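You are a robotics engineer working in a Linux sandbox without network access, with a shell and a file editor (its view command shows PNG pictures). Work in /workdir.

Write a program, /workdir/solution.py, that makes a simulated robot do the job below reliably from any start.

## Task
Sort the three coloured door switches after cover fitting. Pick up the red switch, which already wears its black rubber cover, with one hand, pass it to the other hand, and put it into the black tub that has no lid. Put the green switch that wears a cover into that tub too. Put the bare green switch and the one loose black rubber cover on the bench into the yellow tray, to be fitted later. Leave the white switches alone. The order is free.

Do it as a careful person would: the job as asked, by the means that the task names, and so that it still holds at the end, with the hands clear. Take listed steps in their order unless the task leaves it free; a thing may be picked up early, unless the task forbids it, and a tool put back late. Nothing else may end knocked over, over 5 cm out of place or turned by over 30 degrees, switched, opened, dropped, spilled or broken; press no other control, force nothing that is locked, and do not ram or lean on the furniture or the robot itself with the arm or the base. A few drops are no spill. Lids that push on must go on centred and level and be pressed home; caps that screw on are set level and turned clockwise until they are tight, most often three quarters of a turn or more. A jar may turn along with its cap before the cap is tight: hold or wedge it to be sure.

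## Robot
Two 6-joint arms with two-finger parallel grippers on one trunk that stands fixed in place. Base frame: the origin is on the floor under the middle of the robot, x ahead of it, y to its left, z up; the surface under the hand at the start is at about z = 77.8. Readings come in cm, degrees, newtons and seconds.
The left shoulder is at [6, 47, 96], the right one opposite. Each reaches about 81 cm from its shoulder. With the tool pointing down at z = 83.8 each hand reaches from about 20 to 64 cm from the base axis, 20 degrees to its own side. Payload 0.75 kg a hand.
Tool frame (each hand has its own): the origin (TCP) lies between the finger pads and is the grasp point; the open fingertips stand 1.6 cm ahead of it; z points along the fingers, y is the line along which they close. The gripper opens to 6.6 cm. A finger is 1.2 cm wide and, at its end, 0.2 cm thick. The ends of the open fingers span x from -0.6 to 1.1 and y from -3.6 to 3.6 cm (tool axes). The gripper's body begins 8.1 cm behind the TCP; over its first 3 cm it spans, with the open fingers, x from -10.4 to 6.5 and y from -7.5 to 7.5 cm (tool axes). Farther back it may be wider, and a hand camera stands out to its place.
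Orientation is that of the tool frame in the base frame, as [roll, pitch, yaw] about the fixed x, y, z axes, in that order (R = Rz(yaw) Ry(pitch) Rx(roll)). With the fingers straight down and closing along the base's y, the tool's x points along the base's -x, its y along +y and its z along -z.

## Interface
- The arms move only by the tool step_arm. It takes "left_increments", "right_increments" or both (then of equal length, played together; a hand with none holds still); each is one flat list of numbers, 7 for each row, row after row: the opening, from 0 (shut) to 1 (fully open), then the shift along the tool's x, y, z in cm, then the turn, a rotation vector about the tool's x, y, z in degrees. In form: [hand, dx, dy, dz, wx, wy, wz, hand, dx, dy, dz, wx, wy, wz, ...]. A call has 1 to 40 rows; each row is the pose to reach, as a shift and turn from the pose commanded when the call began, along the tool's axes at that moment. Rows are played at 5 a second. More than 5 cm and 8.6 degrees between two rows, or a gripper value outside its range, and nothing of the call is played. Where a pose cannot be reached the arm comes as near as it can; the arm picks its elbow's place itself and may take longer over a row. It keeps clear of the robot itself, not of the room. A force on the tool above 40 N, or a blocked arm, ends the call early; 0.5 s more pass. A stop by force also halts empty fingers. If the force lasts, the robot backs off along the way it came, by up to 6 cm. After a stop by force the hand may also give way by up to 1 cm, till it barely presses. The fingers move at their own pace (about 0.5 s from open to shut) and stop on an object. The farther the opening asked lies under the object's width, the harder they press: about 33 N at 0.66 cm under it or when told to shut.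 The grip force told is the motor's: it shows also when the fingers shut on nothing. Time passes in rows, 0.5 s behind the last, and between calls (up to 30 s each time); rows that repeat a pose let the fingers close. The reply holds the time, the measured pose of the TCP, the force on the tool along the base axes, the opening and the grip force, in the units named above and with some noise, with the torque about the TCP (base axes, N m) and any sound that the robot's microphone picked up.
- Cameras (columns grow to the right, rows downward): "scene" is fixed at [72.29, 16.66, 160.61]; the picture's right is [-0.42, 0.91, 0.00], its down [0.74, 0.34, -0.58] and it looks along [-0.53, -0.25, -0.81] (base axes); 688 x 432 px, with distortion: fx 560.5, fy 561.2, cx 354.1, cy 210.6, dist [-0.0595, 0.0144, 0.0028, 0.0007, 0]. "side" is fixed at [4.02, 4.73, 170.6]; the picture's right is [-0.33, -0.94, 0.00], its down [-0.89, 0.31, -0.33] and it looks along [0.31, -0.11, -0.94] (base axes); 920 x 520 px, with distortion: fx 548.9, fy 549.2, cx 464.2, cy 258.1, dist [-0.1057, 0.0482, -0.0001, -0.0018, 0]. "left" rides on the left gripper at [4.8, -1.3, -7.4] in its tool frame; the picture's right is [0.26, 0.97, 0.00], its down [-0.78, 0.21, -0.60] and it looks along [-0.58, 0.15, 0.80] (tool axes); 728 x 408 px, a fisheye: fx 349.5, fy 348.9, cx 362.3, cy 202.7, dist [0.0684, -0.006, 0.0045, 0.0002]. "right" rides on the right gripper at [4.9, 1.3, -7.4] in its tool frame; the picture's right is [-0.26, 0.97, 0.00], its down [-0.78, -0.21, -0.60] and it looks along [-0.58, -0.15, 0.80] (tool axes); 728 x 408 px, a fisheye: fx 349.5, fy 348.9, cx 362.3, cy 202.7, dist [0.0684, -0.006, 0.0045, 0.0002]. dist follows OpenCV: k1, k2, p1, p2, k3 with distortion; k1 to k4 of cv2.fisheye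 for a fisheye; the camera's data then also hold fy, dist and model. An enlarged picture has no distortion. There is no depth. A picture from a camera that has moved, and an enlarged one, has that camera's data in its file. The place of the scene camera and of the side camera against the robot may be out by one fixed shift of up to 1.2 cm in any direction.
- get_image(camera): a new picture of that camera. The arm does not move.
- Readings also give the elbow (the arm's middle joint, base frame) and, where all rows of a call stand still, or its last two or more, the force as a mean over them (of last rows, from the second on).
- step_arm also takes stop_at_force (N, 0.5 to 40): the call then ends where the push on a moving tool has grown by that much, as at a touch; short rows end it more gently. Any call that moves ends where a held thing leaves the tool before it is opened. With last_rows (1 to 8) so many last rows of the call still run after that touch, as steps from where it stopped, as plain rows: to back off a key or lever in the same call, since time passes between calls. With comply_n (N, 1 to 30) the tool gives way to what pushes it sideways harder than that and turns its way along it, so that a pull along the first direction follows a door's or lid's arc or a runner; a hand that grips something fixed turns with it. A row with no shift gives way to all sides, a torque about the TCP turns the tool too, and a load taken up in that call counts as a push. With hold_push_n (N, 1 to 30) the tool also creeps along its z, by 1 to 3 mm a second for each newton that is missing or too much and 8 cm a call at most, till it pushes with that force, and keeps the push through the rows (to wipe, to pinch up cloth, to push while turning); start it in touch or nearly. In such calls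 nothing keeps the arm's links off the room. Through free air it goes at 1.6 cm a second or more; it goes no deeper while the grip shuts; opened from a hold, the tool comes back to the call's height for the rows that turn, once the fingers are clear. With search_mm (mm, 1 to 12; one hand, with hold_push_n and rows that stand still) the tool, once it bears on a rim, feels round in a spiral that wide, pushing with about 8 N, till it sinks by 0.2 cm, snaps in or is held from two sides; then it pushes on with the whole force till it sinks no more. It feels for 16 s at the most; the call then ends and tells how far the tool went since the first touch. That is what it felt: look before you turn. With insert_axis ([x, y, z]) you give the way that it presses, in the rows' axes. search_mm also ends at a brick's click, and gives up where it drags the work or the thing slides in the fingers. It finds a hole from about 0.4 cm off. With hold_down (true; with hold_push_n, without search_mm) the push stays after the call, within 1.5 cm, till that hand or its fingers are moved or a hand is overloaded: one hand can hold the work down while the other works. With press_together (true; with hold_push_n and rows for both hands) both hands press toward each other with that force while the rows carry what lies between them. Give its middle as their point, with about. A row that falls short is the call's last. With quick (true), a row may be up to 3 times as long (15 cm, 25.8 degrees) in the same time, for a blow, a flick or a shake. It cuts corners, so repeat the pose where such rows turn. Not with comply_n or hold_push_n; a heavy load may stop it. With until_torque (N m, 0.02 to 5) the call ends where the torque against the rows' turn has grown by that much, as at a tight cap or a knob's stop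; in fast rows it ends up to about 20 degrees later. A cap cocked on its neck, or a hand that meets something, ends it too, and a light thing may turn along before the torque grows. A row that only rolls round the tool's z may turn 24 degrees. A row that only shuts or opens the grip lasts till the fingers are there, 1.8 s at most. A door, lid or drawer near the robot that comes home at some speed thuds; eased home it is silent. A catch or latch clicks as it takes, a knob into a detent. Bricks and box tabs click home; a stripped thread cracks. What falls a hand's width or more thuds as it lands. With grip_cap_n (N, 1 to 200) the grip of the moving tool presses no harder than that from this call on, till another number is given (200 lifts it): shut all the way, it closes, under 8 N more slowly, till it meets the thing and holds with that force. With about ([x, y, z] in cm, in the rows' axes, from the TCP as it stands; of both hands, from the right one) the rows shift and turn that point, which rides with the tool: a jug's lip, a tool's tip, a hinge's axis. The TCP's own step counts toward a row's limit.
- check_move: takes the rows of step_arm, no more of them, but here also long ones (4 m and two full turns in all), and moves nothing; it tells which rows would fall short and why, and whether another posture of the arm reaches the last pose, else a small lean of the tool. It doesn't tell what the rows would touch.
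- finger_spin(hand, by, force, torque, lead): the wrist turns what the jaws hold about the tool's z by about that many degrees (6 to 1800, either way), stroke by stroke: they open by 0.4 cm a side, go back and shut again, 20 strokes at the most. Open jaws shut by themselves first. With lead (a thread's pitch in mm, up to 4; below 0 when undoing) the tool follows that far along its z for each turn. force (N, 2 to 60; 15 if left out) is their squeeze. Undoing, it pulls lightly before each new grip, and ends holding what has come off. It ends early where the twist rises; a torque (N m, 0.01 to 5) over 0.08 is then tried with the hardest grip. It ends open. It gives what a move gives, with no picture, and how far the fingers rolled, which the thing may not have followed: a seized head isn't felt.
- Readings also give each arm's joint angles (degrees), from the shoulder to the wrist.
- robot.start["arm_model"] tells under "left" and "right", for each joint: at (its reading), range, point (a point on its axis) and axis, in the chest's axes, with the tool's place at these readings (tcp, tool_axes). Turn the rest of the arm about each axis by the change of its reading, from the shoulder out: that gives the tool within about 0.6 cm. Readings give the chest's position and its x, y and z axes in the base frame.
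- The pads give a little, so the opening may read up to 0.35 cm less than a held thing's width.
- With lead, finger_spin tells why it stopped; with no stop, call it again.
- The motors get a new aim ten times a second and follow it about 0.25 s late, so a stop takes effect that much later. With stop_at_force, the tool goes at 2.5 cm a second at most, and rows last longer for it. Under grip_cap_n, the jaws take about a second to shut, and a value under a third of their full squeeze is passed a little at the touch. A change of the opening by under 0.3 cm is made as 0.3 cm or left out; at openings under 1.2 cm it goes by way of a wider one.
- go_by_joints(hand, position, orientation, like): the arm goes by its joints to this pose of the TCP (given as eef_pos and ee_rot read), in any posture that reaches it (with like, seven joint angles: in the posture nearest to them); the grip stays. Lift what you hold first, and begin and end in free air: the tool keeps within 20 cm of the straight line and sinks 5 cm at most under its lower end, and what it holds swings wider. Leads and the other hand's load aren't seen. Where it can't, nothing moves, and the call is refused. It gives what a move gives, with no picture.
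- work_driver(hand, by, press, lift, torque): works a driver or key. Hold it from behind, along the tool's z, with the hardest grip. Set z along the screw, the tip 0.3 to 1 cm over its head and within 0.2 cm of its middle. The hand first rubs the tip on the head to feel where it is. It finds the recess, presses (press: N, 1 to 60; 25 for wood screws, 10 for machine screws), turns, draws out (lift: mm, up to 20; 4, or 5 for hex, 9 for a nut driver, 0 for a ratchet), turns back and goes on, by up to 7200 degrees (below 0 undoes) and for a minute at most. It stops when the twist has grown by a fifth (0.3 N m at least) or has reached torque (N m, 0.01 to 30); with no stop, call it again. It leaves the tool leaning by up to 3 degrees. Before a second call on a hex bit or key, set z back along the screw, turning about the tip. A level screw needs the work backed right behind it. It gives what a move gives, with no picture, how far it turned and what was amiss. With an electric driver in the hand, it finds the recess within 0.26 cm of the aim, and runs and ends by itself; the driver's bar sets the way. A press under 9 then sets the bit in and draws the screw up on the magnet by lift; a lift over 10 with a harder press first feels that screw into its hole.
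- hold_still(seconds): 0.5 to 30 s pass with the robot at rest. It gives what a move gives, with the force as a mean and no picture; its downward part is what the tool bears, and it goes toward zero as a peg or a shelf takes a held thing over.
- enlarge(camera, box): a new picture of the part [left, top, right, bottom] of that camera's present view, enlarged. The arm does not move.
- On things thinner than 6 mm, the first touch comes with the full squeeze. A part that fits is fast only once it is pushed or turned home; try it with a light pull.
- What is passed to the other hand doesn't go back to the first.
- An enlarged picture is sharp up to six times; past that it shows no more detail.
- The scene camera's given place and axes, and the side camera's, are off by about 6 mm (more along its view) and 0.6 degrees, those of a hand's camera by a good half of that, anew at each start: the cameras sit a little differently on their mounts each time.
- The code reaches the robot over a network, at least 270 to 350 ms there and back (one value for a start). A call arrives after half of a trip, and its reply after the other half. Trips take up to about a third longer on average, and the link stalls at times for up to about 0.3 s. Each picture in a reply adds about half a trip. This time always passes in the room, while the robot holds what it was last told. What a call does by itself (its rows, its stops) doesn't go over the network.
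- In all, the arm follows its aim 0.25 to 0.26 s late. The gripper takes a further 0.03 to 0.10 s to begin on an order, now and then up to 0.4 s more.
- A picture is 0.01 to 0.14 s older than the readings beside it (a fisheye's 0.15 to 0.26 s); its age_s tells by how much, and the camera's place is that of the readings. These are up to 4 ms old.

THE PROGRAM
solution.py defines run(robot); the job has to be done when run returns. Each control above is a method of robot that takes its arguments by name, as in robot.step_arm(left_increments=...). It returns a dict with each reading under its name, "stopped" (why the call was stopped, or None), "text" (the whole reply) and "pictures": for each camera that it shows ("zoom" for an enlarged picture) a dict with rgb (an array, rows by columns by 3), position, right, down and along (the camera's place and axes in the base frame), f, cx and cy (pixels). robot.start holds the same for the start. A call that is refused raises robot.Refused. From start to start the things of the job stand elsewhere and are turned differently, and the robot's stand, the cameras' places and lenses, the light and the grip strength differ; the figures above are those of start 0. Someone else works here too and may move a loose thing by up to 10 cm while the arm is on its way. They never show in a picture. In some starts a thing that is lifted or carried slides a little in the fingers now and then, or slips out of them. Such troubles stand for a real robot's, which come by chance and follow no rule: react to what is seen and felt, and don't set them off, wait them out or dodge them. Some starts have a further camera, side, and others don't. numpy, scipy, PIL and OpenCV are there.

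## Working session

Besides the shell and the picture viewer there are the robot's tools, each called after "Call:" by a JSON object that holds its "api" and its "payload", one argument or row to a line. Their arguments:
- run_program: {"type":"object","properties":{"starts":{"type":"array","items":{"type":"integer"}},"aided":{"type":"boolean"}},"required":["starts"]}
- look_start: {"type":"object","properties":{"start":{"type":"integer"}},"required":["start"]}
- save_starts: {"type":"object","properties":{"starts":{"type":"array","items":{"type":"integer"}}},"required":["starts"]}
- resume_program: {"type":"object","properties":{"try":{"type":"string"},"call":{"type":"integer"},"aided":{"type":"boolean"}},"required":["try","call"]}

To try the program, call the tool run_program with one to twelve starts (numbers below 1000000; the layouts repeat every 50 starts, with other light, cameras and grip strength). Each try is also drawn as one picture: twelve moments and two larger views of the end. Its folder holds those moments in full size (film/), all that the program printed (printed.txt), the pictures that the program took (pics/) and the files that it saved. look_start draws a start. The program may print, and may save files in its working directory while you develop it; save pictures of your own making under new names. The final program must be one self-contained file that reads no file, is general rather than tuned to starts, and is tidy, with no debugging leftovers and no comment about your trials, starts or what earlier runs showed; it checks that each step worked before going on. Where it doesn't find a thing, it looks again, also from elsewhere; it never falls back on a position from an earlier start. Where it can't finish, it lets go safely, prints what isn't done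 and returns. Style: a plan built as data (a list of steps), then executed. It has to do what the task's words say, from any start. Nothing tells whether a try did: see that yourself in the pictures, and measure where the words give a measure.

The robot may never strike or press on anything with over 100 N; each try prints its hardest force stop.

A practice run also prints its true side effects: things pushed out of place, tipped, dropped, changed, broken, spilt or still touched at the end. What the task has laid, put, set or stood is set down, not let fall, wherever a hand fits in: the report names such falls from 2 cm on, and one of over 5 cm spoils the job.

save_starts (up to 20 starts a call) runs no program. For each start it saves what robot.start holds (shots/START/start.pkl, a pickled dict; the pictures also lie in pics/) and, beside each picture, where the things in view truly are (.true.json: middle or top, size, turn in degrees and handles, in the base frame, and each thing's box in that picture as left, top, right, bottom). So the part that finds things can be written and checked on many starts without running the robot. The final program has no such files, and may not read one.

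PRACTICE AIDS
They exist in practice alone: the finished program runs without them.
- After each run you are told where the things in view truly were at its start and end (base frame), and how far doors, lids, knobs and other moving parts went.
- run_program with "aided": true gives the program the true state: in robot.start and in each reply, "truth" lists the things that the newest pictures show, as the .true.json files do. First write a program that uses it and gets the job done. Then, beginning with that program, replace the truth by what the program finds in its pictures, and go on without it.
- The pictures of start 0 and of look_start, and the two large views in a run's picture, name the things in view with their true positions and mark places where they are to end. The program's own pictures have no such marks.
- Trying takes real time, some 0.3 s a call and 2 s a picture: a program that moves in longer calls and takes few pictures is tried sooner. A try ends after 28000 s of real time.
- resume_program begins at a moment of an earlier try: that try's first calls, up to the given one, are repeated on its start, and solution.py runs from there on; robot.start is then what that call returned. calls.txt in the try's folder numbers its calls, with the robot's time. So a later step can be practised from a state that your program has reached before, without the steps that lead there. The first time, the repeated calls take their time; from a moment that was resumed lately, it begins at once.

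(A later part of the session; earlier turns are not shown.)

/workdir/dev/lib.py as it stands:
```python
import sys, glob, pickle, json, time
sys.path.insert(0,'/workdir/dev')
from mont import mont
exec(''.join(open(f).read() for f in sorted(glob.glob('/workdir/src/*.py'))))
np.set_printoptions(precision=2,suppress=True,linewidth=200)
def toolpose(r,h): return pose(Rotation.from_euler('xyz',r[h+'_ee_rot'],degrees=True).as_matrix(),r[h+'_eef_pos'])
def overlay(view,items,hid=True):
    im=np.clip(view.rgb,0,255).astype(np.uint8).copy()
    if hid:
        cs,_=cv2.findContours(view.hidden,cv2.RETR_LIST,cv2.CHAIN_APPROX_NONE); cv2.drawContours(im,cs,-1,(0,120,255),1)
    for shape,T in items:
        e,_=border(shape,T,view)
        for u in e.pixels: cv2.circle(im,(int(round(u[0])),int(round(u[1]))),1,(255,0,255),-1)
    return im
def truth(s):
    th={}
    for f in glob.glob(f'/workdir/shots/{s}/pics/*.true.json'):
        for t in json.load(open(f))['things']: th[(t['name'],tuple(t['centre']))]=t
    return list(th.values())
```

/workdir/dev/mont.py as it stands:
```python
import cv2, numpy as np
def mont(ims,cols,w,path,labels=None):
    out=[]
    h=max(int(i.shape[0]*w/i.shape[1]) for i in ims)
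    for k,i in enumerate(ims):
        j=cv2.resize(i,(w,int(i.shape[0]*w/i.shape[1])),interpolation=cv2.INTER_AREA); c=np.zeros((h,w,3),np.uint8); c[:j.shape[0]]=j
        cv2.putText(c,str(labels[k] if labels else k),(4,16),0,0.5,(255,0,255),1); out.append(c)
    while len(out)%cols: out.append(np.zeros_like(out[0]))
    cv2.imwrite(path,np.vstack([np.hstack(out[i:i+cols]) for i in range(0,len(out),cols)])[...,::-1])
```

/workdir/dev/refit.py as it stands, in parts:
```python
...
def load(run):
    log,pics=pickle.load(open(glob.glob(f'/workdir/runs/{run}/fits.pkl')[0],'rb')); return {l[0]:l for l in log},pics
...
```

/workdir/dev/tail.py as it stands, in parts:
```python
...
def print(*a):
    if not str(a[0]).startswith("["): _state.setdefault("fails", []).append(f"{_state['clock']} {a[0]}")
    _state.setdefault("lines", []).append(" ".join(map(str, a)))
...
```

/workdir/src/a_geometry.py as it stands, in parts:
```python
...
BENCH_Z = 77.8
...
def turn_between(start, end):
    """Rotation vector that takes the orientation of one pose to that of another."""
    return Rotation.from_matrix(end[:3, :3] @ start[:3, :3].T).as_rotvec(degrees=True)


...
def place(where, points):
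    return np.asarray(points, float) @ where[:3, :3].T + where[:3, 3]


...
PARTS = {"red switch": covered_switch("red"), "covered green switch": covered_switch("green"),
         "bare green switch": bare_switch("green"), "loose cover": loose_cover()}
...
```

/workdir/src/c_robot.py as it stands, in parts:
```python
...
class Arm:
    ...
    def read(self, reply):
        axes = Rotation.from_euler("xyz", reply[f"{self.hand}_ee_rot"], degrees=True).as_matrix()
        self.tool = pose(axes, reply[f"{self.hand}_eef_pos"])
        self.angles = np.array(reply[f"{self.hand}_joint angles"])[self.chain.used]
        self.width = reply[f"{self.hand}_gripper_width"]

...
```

Call:
{"api": "run_program", "payload": {
  "starts": [27,30,33,34,36,37]
}}

```text
start 27: the program ran to its end; ended at 422 s after 210 calls; force stops 0; side effects: master was dropped, not set down; master was dropped, not set down; master/cap was dropped, not set down; red master switch was let fall 8 cm into its place; green master switch was let fall 8 cm into its place; rubber cover was let fall 9 cm into its place; picture: runs/014_start27/film.png
truly, at the start (base frame, cm): red master switch middle [41.1, -18.4, 78.9], turned -90.0 degrees; upper black tub middle [50.5, 0.9, 81.1], turned -90.0 degrees; green master switch middle [50.1, -16.4, 78.9], turned -90.0 degrees; green master switch middle [36.2, 10.6, 78.6], turned -90.0 degrees; yellow rework tray middle [41.8, 26.7, 80.0], turned 22.0 degrees; rubber cover middle [35.0, 0.6, 78.6], turned -90.0 degrees; switch plunger middle [34.3, 12.0, 78.7], slid to 0.0 (shut 0.0, open 0.8); cover's boot middle [38.4, -17.0, 78.9], slid to 0.0 (shut 0.0, open 0.4); rubber cover middle [39.4, -18.4, 78.9], turned -90.0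 degrees; cover's boot middle [35.0, 2.0, 79.6], slid to 0.0 (shut 0.0, open 0.4); cover's boot middle [47.4, -15.0, 78.9], slid to 0.0 (shut 0.0, open 0.4); rubber cover middle [48.4, -16.4, 78.9], turned -90.0 degrees; bare door switch middle [63.3, -27.1, 78.8], turned 70.0 degrees; switch plunger middle [61.5, -32.6, 78.9], slid to 0.0 (shut 0.0, open 0.8); bare door switch middle [64.9, -28.7, 80.8], turned 90.0 degrees; bare door switch middle [60.4, -36.8, 79.8], turned -52.0 degrees
truly, at the end (base frame, cm): red master switch middle [45.2, 2.9, 79.0], turned -46.0 degrees; upper black tub middle [50.4, 0.9, 81.1], turned -90.0 degrees; green master switch middle [46.7, -0.5, 79.2], turned 57.0 degrees; green master switch middle [37.5, 24.2, 79.0], turned 4.0 degrees; yellow rework tray middle [41.8, 26.7, 80.0], turned 22.0 degrees; rubber cover middle [41.2, 25.6, 79.0], turned -92.0 degrees; switch plunger middle [36.0, 26.0, 79.1], slid to 0.0 (shut 0.0, open 0.8); cover's boot middle [41.2, 27.0, 80.0], slid to 0.0 (shut 0.0, open 0.4); bare door switch middle [60.4, -36.8, 79.8], turned -52.0 degrees; switch plunger middle [61.5, -32.6, 78.9], slid to 0.0 (shut 0.0, open 0.8); cover's boot middle [46.2, 5.8, 79.5], slid to 0.0 (shut 0.0, open 0.4); bare door switch middle [62.5, -35.1, 78.8], turned 169.0 degrees; bare door switch middle [63.7, -31.7, 78.8], turned 75.0 degrees; switch plunger middle [64.9, -38.3, 81.0], slid to 0.0 (shut 0.0, open 0.8); switch plunger middle [63.5, -37.3, 78.9], slid to 0.0 (shut 0.0, open 0.8); switch plunger middle [65.5, -36.6, 81.1], slid to 0.01 (shut 0.0, open 0.8)
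truly, parts that move: switch plunger slides from 0 (shut) to 8 (open) mm: 0 at the start, 0 to 0.1 on the way, 0.1 at the end; cover's boot slides from 0 (shut) to 4 (open) mm: 0 at the start, 0 to 0 on the way, 0 at the end
64.0 FAULT drop bare green switch from left at [39.59 24.67 88.89] width 0.0
64.0 put bare green switch: the bare green switch has left the left hand
71.8 the bare green switch has come to lie in the tray and is left there
122.6 FAULT drop loose cover from left at [41.72 26.27 88.91] width 0.0
122.6 put loose cover: the loose cover has left the left hand
132.3 the loose cover has come to lie in the tray and is left there
177.5 FAULT slide covered green switch [ 0.   -6.5   0.   -0.12  0.    0.12]
192.3 FAULT drop covered green switch from right at [49.02 -6.21 89.74] width 0.0
192.3 put covered green switch: the covered green switch has left the right hand
395.2 FAULT slide red switch [ 0.   -0.11  0.   -0.36  0.    0.36]
405.8 FAULT drop red switch from left at [50.14  1.88 91.74] width 0.0
405.8 put red switch: the red switch has left the left hand
414.1 the red switch has come to lie in the tub and is left there
414.1 All four parts are sorted.

start 30: the program ran to its end; ended at 550 s after 264 calls; force stops 0; side effects: master was dropped, not set down; green master switch was let fall 6 cm into its place; picture: runs/014_start30/film.png
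truly, at the start (base frame, cm): red master switch middle [36.1, -23.4, 78.9], turned -90.0 degrees; upper black tub middle [45.5, -4.1, 81.1], turned -90.0 degrees; green master switch middle [45.1, -21.4, 78.9], turned -90.0 degrees; green master switch middle [31.2, 5.6, 78.6], turned -90.0 degrees; yellow rework tray middle [34.8, 19.0, 80.0], turned -101.0 degrees; rubber cover middle [30.0, -4.4, 78.6], turned -90.0 degrees; rubber cover middle [34.4, -23.4, 78.9], turned -90.0 degrees; cover's boot middle [33.4, -22.0, 78.9], slid to 0.0 (shut 0.0, open 0.4); cover's boot middle [42.4, -20.0, 78.9], slid to 0.0 (shut 0.0, open 0.4); rubber cover middle [43.4, -21.4, 78.9], turned -90.0 degrees; cover's boot middle [30.0, -3.0, 79.6], slid to 0.0 (shut 0.0, open 0.4); switch plunger middle [29.3, 7.0, 78.7], slid to 0.0 (shut 0.0, open 0.8); bare door switch middle [58.3, -32.1, 78.8], turned 70.0 degrees; bare door switch middle [59.9, -33.7, 80.8], turned 90.0 degrees; bare door switch middle [55.4, -41.8, 79.8], turned -52.0 degrees; bare door switch middle [58.7, -36.7, 78.8], turned 75.0 degrees
truly, at the end (base frame, cm): red master switch middle [46.8, -6.0, 80.5], turned -95.0 degrees; upper black tub middle [45.2, -4.5, 81.1], turned -89.0 degrees; green master switch middle [42.6, -4.5, 79.2], turned -92.0 degrees; green master switch middle [33.6, 18.1, 79.0], turned 127.0 degrees; yellow rework tray middle [34.6, 19.1, 80.0], turned -101.0 degrees; rubber cover middle [35.3, 22.3, 79.0], turned 1.0 degrees; cover's boot middle [34.0, 22.3, 80.0], slid to 0.0 (shut 0.0, open 0.4); switch plunger middle [32.9, 15.8, 79.1], slid to 0.0 (shut 0.0, open 0.8); bare door switch middle [55.4, -41.8, 79.8], turned -52.0 degrees; bare door switch middle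 [58.7, -36.7, 78.8], turned 75.0 degrees; bare door switch middle [59.9, -33.7, 80.8], turned 90.0 degrees; bare door switch middle [57.5, -40.1, 78.8], turned 169.0 degrees; bare door switch middle [58.3, -32.1, 78.8], turned 70.0 degrees; bare door switch middle [59.2, -38.1, 80.2], turned -103.0 degrees; bare door switch middle [61.0, -37.9, 81.3], turned 101.0 degrees; bare door switch middle [59.8, -45.1, 80.5], turned -63.0 degrees
truly, parts that move: cover's boot slides from 0 (shut) to 4 (open) mm: 0 at the start, 0 to 1.3 on the way, 0 at the end; switch plunger slides from 0 (shut) to 8 (open) mm: 0 at the start, 0 to 0.1 on the way, 0 at the end
13.1 FAULT moved bare green switch [ 1.17 -1.7   0.  ]
63.7 FAULT drop bare green switch from left at [34.83 17.81 86.21] width 0.0
63.7 put bare green switch: the bare green switch has left the left hand
71.3 the bare green switch has come to lie in the tray and is left there
139.5 FAULT drop loose cover from left at [31.15  8.5  88.59] width 0.0
139.5 put loose cover: the loose cover has left the left hand
255.9 FAULT moved covered green switch [8.58 1.26 0.  ]
272.6 pick covered green switch: the right camera does not show the covered green switch where it was seen
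438.0 FAULT drop red switch from left at [33.31  1.9  91.64] width 0.0
438.0 put red switch: the red switch has left the left hand
544.2 All four parts are sorted.

start 33: the program ran to its end; ended at 374 s after 196 calls; force stops 0; side effects: none; picture: runs/014_start33/film.png
truly, at the start (base frame, cm): red master switch middle [36.1, -23.4, 78.9], turned -90.0 degrees; upper black tub middle [45.5, -4.1, 81.1], turned -90.0 degrees; green master switch middle [45.1, -21.4, 78.9], turned -90.0 degrees; green master switch middle [31.2, 5.6, 78.6], turned -90.0 degrees; yellow rework tray middle [44.7, 22.1, 80.2], turned -2.0 degrees; rubber cover middle [30.0, -4.4, 78.6], turned -90.0 degrees; switch plunger middle [29.3, 7.0, 78.7], slid to 0.0 (shut 0.0, open 0.8); cover's boot middle [30.0, -3.0, 79.6], slid to 0.0 (shut 0.0, open 0.4); cover's boot middle [33.4, -22.0, 78.9], slid to 0.0 (shut 0.0, open 0.4); rubber cover middle [34.4, -23.4, 78.9], turned -90.0 degrees; cover's boot middle [42.4, -20.0, 78.9], slid to 0.0 (shut 0.0, open 0.4); rubber cover middle [43.4, -21.4, 78.9], turned -90.0 degrees
truly, at the end (base frame, cm): red master switch middle [46.4, 0.3, 80.2], turned -35.0 degrees; upper black tub middle [45.4, -4.0, 81.1], turned -90.0 degrees; green master switch middle [42.8, -4.4, 79.2], turned -95.0 degrees; green master switch middle [49.0, 21.7, 79.2], turned -49.0 degrees; yellow rework tray middle [45.0, 21.9, 80.2], turned -1.0 degrees; rubber cover middle [41.3, 23.0, 79.0], turned -92.0 degrees; cover's boot middle [41.3, 24.4, 80.1], slid to 0.0 (shut 0.0, open 0.4); switch plunger middle [46.6, 21.4, 79.3], slid to 0.0 (shut 0.0, open 0.8); bare door switch middle [55.4, -41.8, 79.8], turned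 -52.0 degrees; bare door switch middle [58.7, -36.7, 78.8], turned 75.0 degrees; bare door switch middle [59.9, -33.7, 80.8], turned 90.0 degrees; bare door switch middle [58.3, -32.1, 78.8], turned 70.0 degrees; bare door switch middle [57.5, -40.1, 78.8], turned 169.0 degrees; bare door switch middle [59.2, -38.1, 80.2], turned -103.0 degrees; bare door switch middle [61.0, -37.9, 81.3], turned 101.0 degrees; bare door switch middle [62.0, -31.5, 80.1], turned 102.0 degrees
truly, parts that move: switch plunger slides from 0 (shut) to 8 (open) mm: 0 at the start, 0 to 0.1 on the way, 0 at the end; cover's boot slides from 0 (shut) to 4 (open) mm: 0 at the start, 0 to 0.2 on the way, 0 at the end
17.3 FAULT moved bare green switch [-1.83 -2.34  0.  ]
68.7 FAULT drop bare green switch from left at [46.8  23.05 82.16] width 0.0
68.7 put bare green switch: the bare green switch has left the left hand
78.9 the bare green switch has come to lie in the tray and is left there
134.9 FAULT slide loose cover [ 0.   -3.5   0.    0.03  0.   -0.08]
151.4 FAULT moved covered green switch [-7.24  4.78  0.  ]
168.4 pick covered green switch: the right camera does not show the covered green switch where it was seen
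213.9 FAULT slide covered green switch [ 0.   -3.6   0.   -0.06  0.    0.21]
367.4 All four parts are sorted.

start 34: the program ran to its end; ended at 381 s after 189 calls; force stops 0; side effects: none; picture: runs/014_start34/film.png
truly, at the start (base frame, cm): red master switch middle [36.1, -13.4, 78.9], turned -90.0 degrees; upper black tub middle [45.5, 5.9, 81.1], turned -90.0 degrees; green master switch middle [45.1, -11.4, 78.9], turned -90.0 degrees; green master switch middle [31.2, 15.6, 78.6], turned -90.0 degrees; yellow rework tray middle [41.0, 32.7, 80.0], turned 147.0 degrees; rubber cover middle [30.0, 5.6, 78.6], turned -90.0 degrees; cover's boot middle [33.4, -12.0, 78.9], slid to 0.0 (shut 0.0, open 0.4); rubber cover middle [34.4, -13.4, 78.9], turned -90.0 degrees; cover's boot middle [42.4, -10.0, 78.9], slid to 0.0 (shut 0.0, open 0.4); rubber cover middle [43.4, -11.4, 78.9], turned -90.0 degrees; cover's boot middle [30.0, 7.0, 79.6], slid to 0.0 (shut 0.0, open 0.4); switch plunger middle [29.3, 17.0, 78.7], slid to 0.0 (shut 0.0, open 0.8); bare door switch middle [58.3, -22.1, 78.8], turned 70.0 degrees; bare door switch middle [59.9, -23.7, 80.8], turned 90.0 degrees; switch plunger middle [56.5, -27.6, 78.9], slid to 0.0 (shut 0.0, open 0.8); bare door switch middle [61.2, -19.7, 78.8], turned -75.0 degrees
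truly, at the end (base frame, cm): red master switch middle [46.5, 6.9, 79.0], turned -80.0 degrees; upper black tub middle [45.2, 5.5, 81.1], turned -89.0 degrees; green master switch middle [40.3, 6.1, 79.0], turned 102.0 degrees; green master switch middle [43.5, 30.1, 79.0], turned -56.0 degrees; yellow rework tray middle [41.2, 32.8, 80.0], turned 147.0 degrees; rubber cover middle [38.6, 34.2, 79.0], turned -122.0 degrees; cover's boot middle [39.3, 35.4, 80.0], slid to 0.0 (shut 0.0, open 0.4); switch plunger middle [41.1, 30.1, 79.1], slid to 0.0 (shut 0.0, open 0.8); bare door switch middle [55.4, -31.8, 79.8], turned -52.0 degrees; switch plunger middle [56.5, -27.6, 78.9], slid to 0.0 (shut 0.0, open 0.8); bare door switch middle [57.5, -30.1, 78.8], turned 169.0 degrees; switch plunger middle [60.5, -31.6, 81.1], slid to 0.01 (shut 0.0, open 0.8); bare door switch middle [58.7, -26.7, 78.8], turned 75.0 degrees; bare door switch middle [59.8, -35.1, 80.5], turned -63.0 degrees; bare door switch middle [62.2, -33.7, 81.1], turned -64.0 degrees; bare door switch middle [62.1, -32.8, 83.2], turned 157.0 degrees
truly, parts that move: cover's boot slides from 0 (shut) to 4 (open) mm: 0 at the start, 0 to 0 on the way, 0 at the end; switch plunger slides from 0 (shut) to 8 (open) mm: 0 at the start, 0 to 0.1 on the way, 0.1 at the end
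0 FAULT no side camera
51.6 FAULT slide bare green switch [  0.   -12.05   0.     0.29   0.     0.33]
122.8 FAULT slide loose cover [ 0.   -5.11  0.   -0.02  0.   -0.21]
350.0 FAULT slide red switch [ 0.   -4.43  0.   -0.19  0.    0.2 ]
374.7 All four parts are sorted.

start 36: the program ran to its end; ended at 519 s after 254 calls; force stops 0; side effects: master was dropped, not set down; green master switch was let fall 8 cm into its place; picture: runs/014_start36/film.png
truly, at the start (base frame, cm): red master switch middle [36.1, -18.4, 78.9], turned -90.0 degrees; upper black tub middle [45.5, 0.9, 81.1], turned -90.0 degrees; green master switch middle [45.1, -16.4, 78.9], turned -90.0 degrees; green master switch middle [31.2, 10.6, 78.6], turned -90.0 degrees; yellow rework tray middle [44.5, 33.4, 80.2], turned -129.0 degrees; rubber cover middle [30.0, 0.6, 78.6], turned -90.0 degrees; switch plunger middle [29.3, 12.0, 78.7], slid to 0.0 (shut 0.0, open 0.8); cover's boot middle [33.4, -17.0, 78.9], slid to 0.0 (shut 0.0, open 0.4); cover's boot middle [30.0, 2.0, 79.6], slid to 0.0 (shut 0.0, open 0.4); rubber cover middle [34.4, -18.4, 78.9], turned -90.0 degrees; cover's boot middle [42.4, -15.0, 78.9], slid to 0.0 (shut 0.0, open 0.4); rubber cover middle [43.4, -16.4, 78.9], turned -90.0 degrees; rubber cover middle [64.9, 38.9, 79.2], turned -140.0 degrees; covered door switch middle [63.8, 40.2, 78.9], turned -140.0 degrees; cover's boot middle [66.6, 39.0, 79.4], slid to 0.0 (shut 0.0, open 0.4); bare door switch middle [65.3, 4.0, 78.8], turned 7.0 degrees
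truly, at the end (base frame, cm): red master switch middle [44.7, 5.4, 80.3], turned -14.0 degrees; upper black tub middle [45.4, 0.5, 81.1], turned -89.0 degrees; green master switch middle [44.8, -3.6, 79.3], turned -93.0 degrees; green master switch middle [46.5, 35.1, 79.1], turned -156.0 degrees; yellow rework tray middle [44.7, 33.3, 80.2], turned -129.0 degrees; rubber cover middle [42.8, 30.7, 79.1], turned -59.0 degrees; cover's boot middle [42.0, 31.9, 80.1], slid to 0.0 (shut 0.0, open 0.4); bare door switch middle [55.4, -36.9, 79.8], turned -52.0 degrees; bare door switch middle [57.5, -35.2, 78.8], turned 169.0 degrees; bare door switch middle [58.7, -31.8, 78.8], turned 75.0 degrees; bare door switch middle [59.9, -28.8, 80.8], turned 90.0 degrees; bare door switch middle [59.2, -33.1, 80.2], turned -103.0 degrees; bare door switch middle [58.3, -27.1, 78.8], turned 70.0 degrees; bare door switch middle [59.8, -40.1, 80.5], turned -63.0 degrees; bare door switch middle [62.1, -37.9, 83.2], turned 157.0 degrees; bare door switch middle [62.2, -38.7, 81.1], turned -64.0 degrees
truly, parts that move: switch plunger slides from 0 (shut) to 8 (open) mm: 0 at the start, 0 to 0.1 on the way, 0.1 at the end; cover's boot slides from 0 (shut) to 4 (open) mm: 0 at the start, 0 to 0.3 on the way, 0 at the end
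53.9 FAULT drop bare green switch from left at [31.93 11.23 88.48] width 0.0
53.9 pick bare green switch: the bare green switch has left the left hand
113.3 FAULT slide bare green switch [ 0.   13.68  0.    0.01  0.    0.19]
167.3 FAULT moved loose cover [-5.71 -3.6   0.  ]
208.8 FAULT drop loose cover from left at [29.78  0.52 83.13] width 0.0
208.8 pick loose cover: the loose cover has left the left hand
303.8 FAULT moved covered green switch [-3.81  9.02  0.  ]
323.0 pick covered green switch: the right camera does not show the covered green switch where it was seen
382.2 FAULT drop covered green switch from right at [43.01 -4.34 88.88] width 0.0
382.2 put covered green switch: the covered green switch has left the right hand
391.7 the covered green switch has come to lie in the tub and is left there
474.7 FAULT slide red switch [ 0.   -1.5   0.    0.36  0.    0.08]
512.2 All four parts are sorted.

start 37: the program ran to its end; ended at 449 s after 206 calls; force stops 0; side effects: none; picture: runs/014_start37/film.png
truly, at the start (base frame, cm): red master switch middle [36.1, -13.4, 78.9], turned -90.0 degrees; upper black tub middle [45.5, 5.9, 81.1], turned -90.0 degrees; green master switch middle [45.1, -11.4, 78.9], turned -90.0 degrees; green master switch middle [31.2, 15.6, 78.6], turned -90.0 degrees; yellow rework tray middle [37.2, 35.1, 80.0], turned 14.0 degrees; rubber cover middle [30.0, 5.6, 78.6], turned -90.0 degrees; cover's boot middle [33.4, -12.0, 78.9], slid to 0.0 (shut 0.0, open 0.4); rubber cover middle [34.4, -13.4, 78.9], turned -90.0 degrees; cover's boot middle [42.4, -10.0, 78.9], slid to 0.0 (shut 0.0, open 0.4); rubber cover middle [43.4, -11.4, 78.9], turned -90.0 degrees; cover's boot middle [30.0, 7.0,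 79.6], slid to 0.0 (shut 0.0, open 0.4); switch plunger middle [29.3, 17.0, 78.7], slid to 0.0 (shut 0.0, open 0.8); bare door switch middle [58.3, -22.1, 78.8], turned 70.0 degrees; bare door switch middle [59.9, -23.7, 80.8], turned 90.0 degrees; switch plunger middle [56.5, -27.6, 78.9], slid to 0.0 (shut 0.0, open 0.8); bare door switch middle [61.2, -19.7, 78.8], turned -75.0 degrees
truly, at the end (base frame, cm): red master switch middle [45.4, 8.6, 79.2], turned -32.0 degrees; upper black tub middle [45.4, 5.9, 81.1], turned -90.0 degrees; green master switch middle [40.1, 6.0, 79.0], turned 122.0 degrees; green master switch middle [35.1, 33.6, 79.0], turned -147.0 degrees; yellow rework tray middle [37.2, 35.2, 80.0], turned 14.0 degrees; rubber cover middle [40.1, 37.2, 79.0], turned -115.0 degrees; switch plunger middle [35.2, 36.1, 79.1], slid to 0.0 (shut 0.0, open 0.8); cover's boot middle [40.7, 38.4, 80.0], slid to 0.0 (shut 0.0, open 0.4); bare door switch middle [55.4, -31.8, 79.8], turned -52.0 degrees; switch plunger middle [56.5, -27.6, 78.9], slid to 0.0 (shut 0.0, open 0.8); bare door switch middle [57.5, -30.1, 78.8], turned 169.0 degrees; bare door switch middle [58.7, -26.7, 78.8], turned 75.0 degrees; bare door switch middle [59.8, -35.1, 80.5], turned -63.0 degrees; bare door switch middle [62.2, -33.7, 81.1], turned -64.0 degrees; bare door switch middle [62.1, -32.8, 83.2], turned 157.0 degrees; bare door switch middle [59.2, -28.1, 80.2], turned -103.0 degrees
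truly, parts that move: cover's boot slides from 0 (shut) to 4 (open) mm: 0 at the start, 0 to 0.1 on the way, 0 at the end; switch plunger slides from 0 (shut) to 8 (open) mm: 0 at the start, 0 to 0.1 on the way, 0 at the end
16.7 FAULT moved bare green switch [-5.32  1.09  0.  ]
39.5 pick bare green switch: the left camera does not show the bare green switch where it was seen
128.6 FAULT slide bare green switch [ 0.   11.92  0.    0.17  0.   -0.06]
272.4 FAULT slide covered green switch [ 0.   14.06  0.    0.28  0.   -0.16]
317.5 FAULT moved red switch [1.74 1.6  0.  ]
406.4 FAULT slide red switch [  0.   -13.73   0.    -0.32   0.     0.16]
442.5 All four parts are sorted.
```

View /workdir/runs/014_start33/film.png

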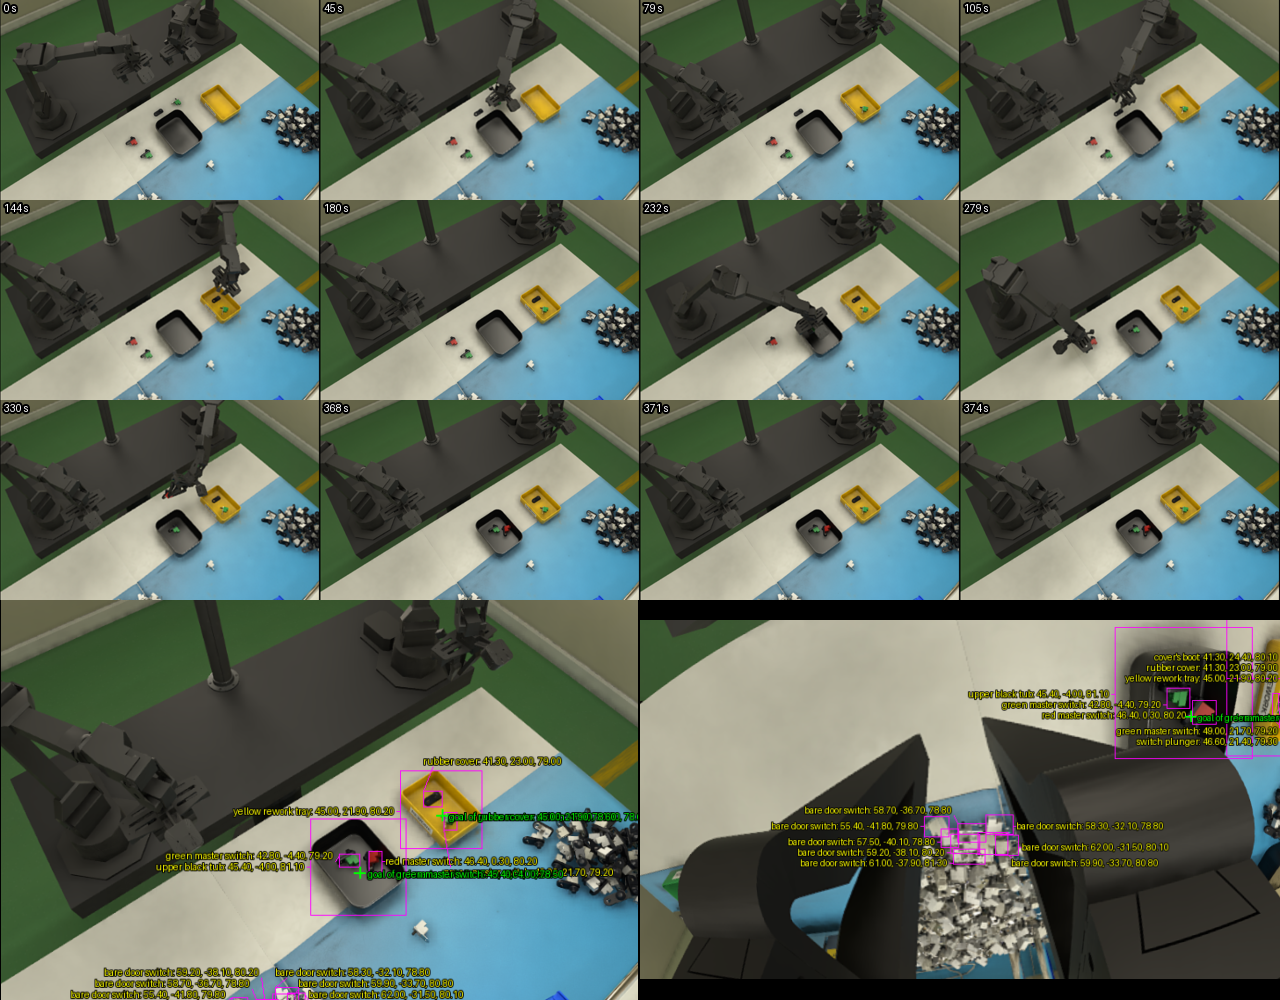

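```bash
cd /workdir && cat > dev/t14.py <<'EOF'
# in-hand changes seen by check_grip in runs without injected faults
from lib import *
for run in sorted(glob.glob('/workdir/runs/0*')):
    if not 8<=int(run.split('/')[-1][:3])<=11 and int(run.split('/')[-1][:3])<15: continue
    try: log,pics=pickle.load(open(run+'/fits.pkl','rb'))
    except Exception: continue
    out=[]
    for l in log:
        if l[1]=='measure_again' and l[2] in PARTS and not l[4]:
            sh=PARTS[l[2]]; e=l[3][0]
            if place(e,sh.corners)[:,2].min()>BENCH_Z+4:
                d=np.abs(place(e,sh.corners)-place(l[6],sh.corners)).max()
                if d>0.8 or l[7]<0.45: out.append(f'#{l[0]} {l[2]} {d:.1f} sc{l[7]:.2f} rot {norm(turn_between(e,l[6])):.0f}')
    print(run.split('/')[-1],out)
EOF
python3 dev/t14.py
```

```text
008_start10 []
008_start11 []
008_start12 []
008_start5 []
008_start6 []
008_start7 []
008_start8 []
008_start9 []
009_start1 []
009_start13 []
009_start14 []
009_start15 []
009_start16 []
009_start17 []
009_start18 []
009_start6 []
010_start19 []
010_start20 []
010_start21 []
010_start22 []
010_start23 []
010_start24 []
010_start25 []
010_start26 []
```

```bash
cd /workdir && cp -r src src_before_tidy && awk 'length>100 {print FILENAME":"FNR": "length": "$0}' src/*.py; python3 - <<'EOF'
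import re,glob
s=''.join(open(f).read() for f in sorted(glob.glob('/workdir/src/*.py')))
names=set(re.findall(r'def (\w+)',s))|set(re.findall(r'^([A-Z_]+) =',s,re.M))|set(re.findall(r'self\.(\w+)',s))
for n in sorted(names):
    if len(re.findall(r'\b'+n+r'\b',s))<2: print('once:',n)
EOF
```

```text
src/a_geometry.py:218: 102: PALM = np.vstack([box((-10.4, 6.5), (-7.5, 7.5), [-8.1]), box((-13.5, 6.5), (-7.5, 7.5), (-11, -20))])
src/b_vision.py:63: 101:         flat = undistort(((pixel - self.middle) / self.focal).reshape(1, 1, 2), np.eye(3), self.dist)
src/b_vision.py:187: 102:     moved = [view.project(place(nudged(where, pivot, step), edge.points)) for step in np.eye(6) / 100]
src/b_vision.py:220: 101:     on_black = np.minimum(*(view.sample(black, p) for p in (beyond, 2 * edge.pixels - beyond))) > 0.8
src/b_vision.py:230: 102:         drawn, shown = labels[near & visible] == COLOURED, view.likeness(shape.colour)[near & visible]
src/b_vision.py:233: 105:         wrong = (1 - black)[(labels == BLACK) & visible].sum() + black[(labels == METAL) & visible].sum()
src/b_vision.py:261: 105:         agreement += cv2.matchTemplate(np.maximum(likeness, 0), outside.astype(np.float32), cv2.TM_CCORR)
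src/b_vision.py:302: 101:     return max((refine(shape, start, view, (4, 4, 4, 0.7, 0.7, 0.7)) for start in (expected, guess)),
src/b_vision.py:310: 104:     switch, alone = (draw(PARTS[part].pieces, cover, view)[0] for part in ("red switch", "loose cover"))
src/b_vision.py:352: 101:             distance = cv2.distanceTransform((patches != i).astype(np.uint8), cv2.DIST_L2, 3) / scale
src/b_vision.py:368: 103:     allowed = (grid[..., 0] > x0 + 6) & (grid[..., 0] < x1) & (grid[..., 1] > y0) & (grid[..., 1] < y1)
src/b_vision.py:378: 101:     fits = [refine(shape, guess, view, (1, 1, 20, 5, 5, 0.3), reach=2.0) for _, guess in guesses[:3]]
src/c_robot.py:169: 101:         return max(norm(target[:3, 3] - self.tool[:3, 3]), norm(turn_between(self.tool, target)) / 6)
src/c_robot.py:192: 106:         above, inward = self.raised(self.tool), unit((self.chain.shoulder - self.tool[:3, 3]) * (1, 1, 0))
src/d_planning.py:157: 102:             grasps.append((cost + boot_first + abs(spread - 90) / 30 + repeats(grasp, failed), grasp))
src/d_planning.py:163: 106:             level = Rotation.align_vectors([-Z, sideways], [unit(giving + taking), unit(taking - giving)])
src/d_planning.py:172: 101:         gap = min(giver_hand.gap(giving, obstacles), Gripper.at(FULL_OPENING).gap(taking, obstacles))
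src/d_planning.py:181: 102:     """A point to go by so that a load stays away from above a container; None if there is no need."""
src/d_planning.py:188: 104:     bends = [np.r_[corner[:2], start[2]] for corner in corners if corner[0] > min(start[0], end[0]) - 1]
src/e_job.py:20: 106:             + [Step(action, part, container) for part, container, actions in routes for action in actions]
src/e_job.py:40: 101:         self.false_leads = defaultdict(list)  # (part, camera): places a closer look did not bear out
src/e_job.py:97: 102:                      if all(norm(spot - lead) > SAME_SPOT for lead in self.false_leads[part, camera])]
src/e_job.py:105: 103:         """Rough pose of a part in a container's frame, or None; a hand looks in near a given point."""
src/e_job.py:113: 101:             if spots and (shape.colour != "black" or self.identify(part, camera, spots) is not None):
src/e_job.py:127: 108:             self.containers[name] = Sighting(fit.pose @ pose(turn(Z * (180 if end_for_end else 0))), camera)
src/e_job.py:162: 103:         return measure_again(shape, expected, self.eyes[arm].close_view(place(expected, shape.centre)))
src/e_job.py:326: 102:         fit = measure_again(PARTS[part], where, self.eyes[taker].close_view(where[:3, 3], 7), reach=4)
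src/e_job.py:342: 102:         """Carry the load over a container; give the container's pose and the tool's for laying it."""
once: SHAPES
```

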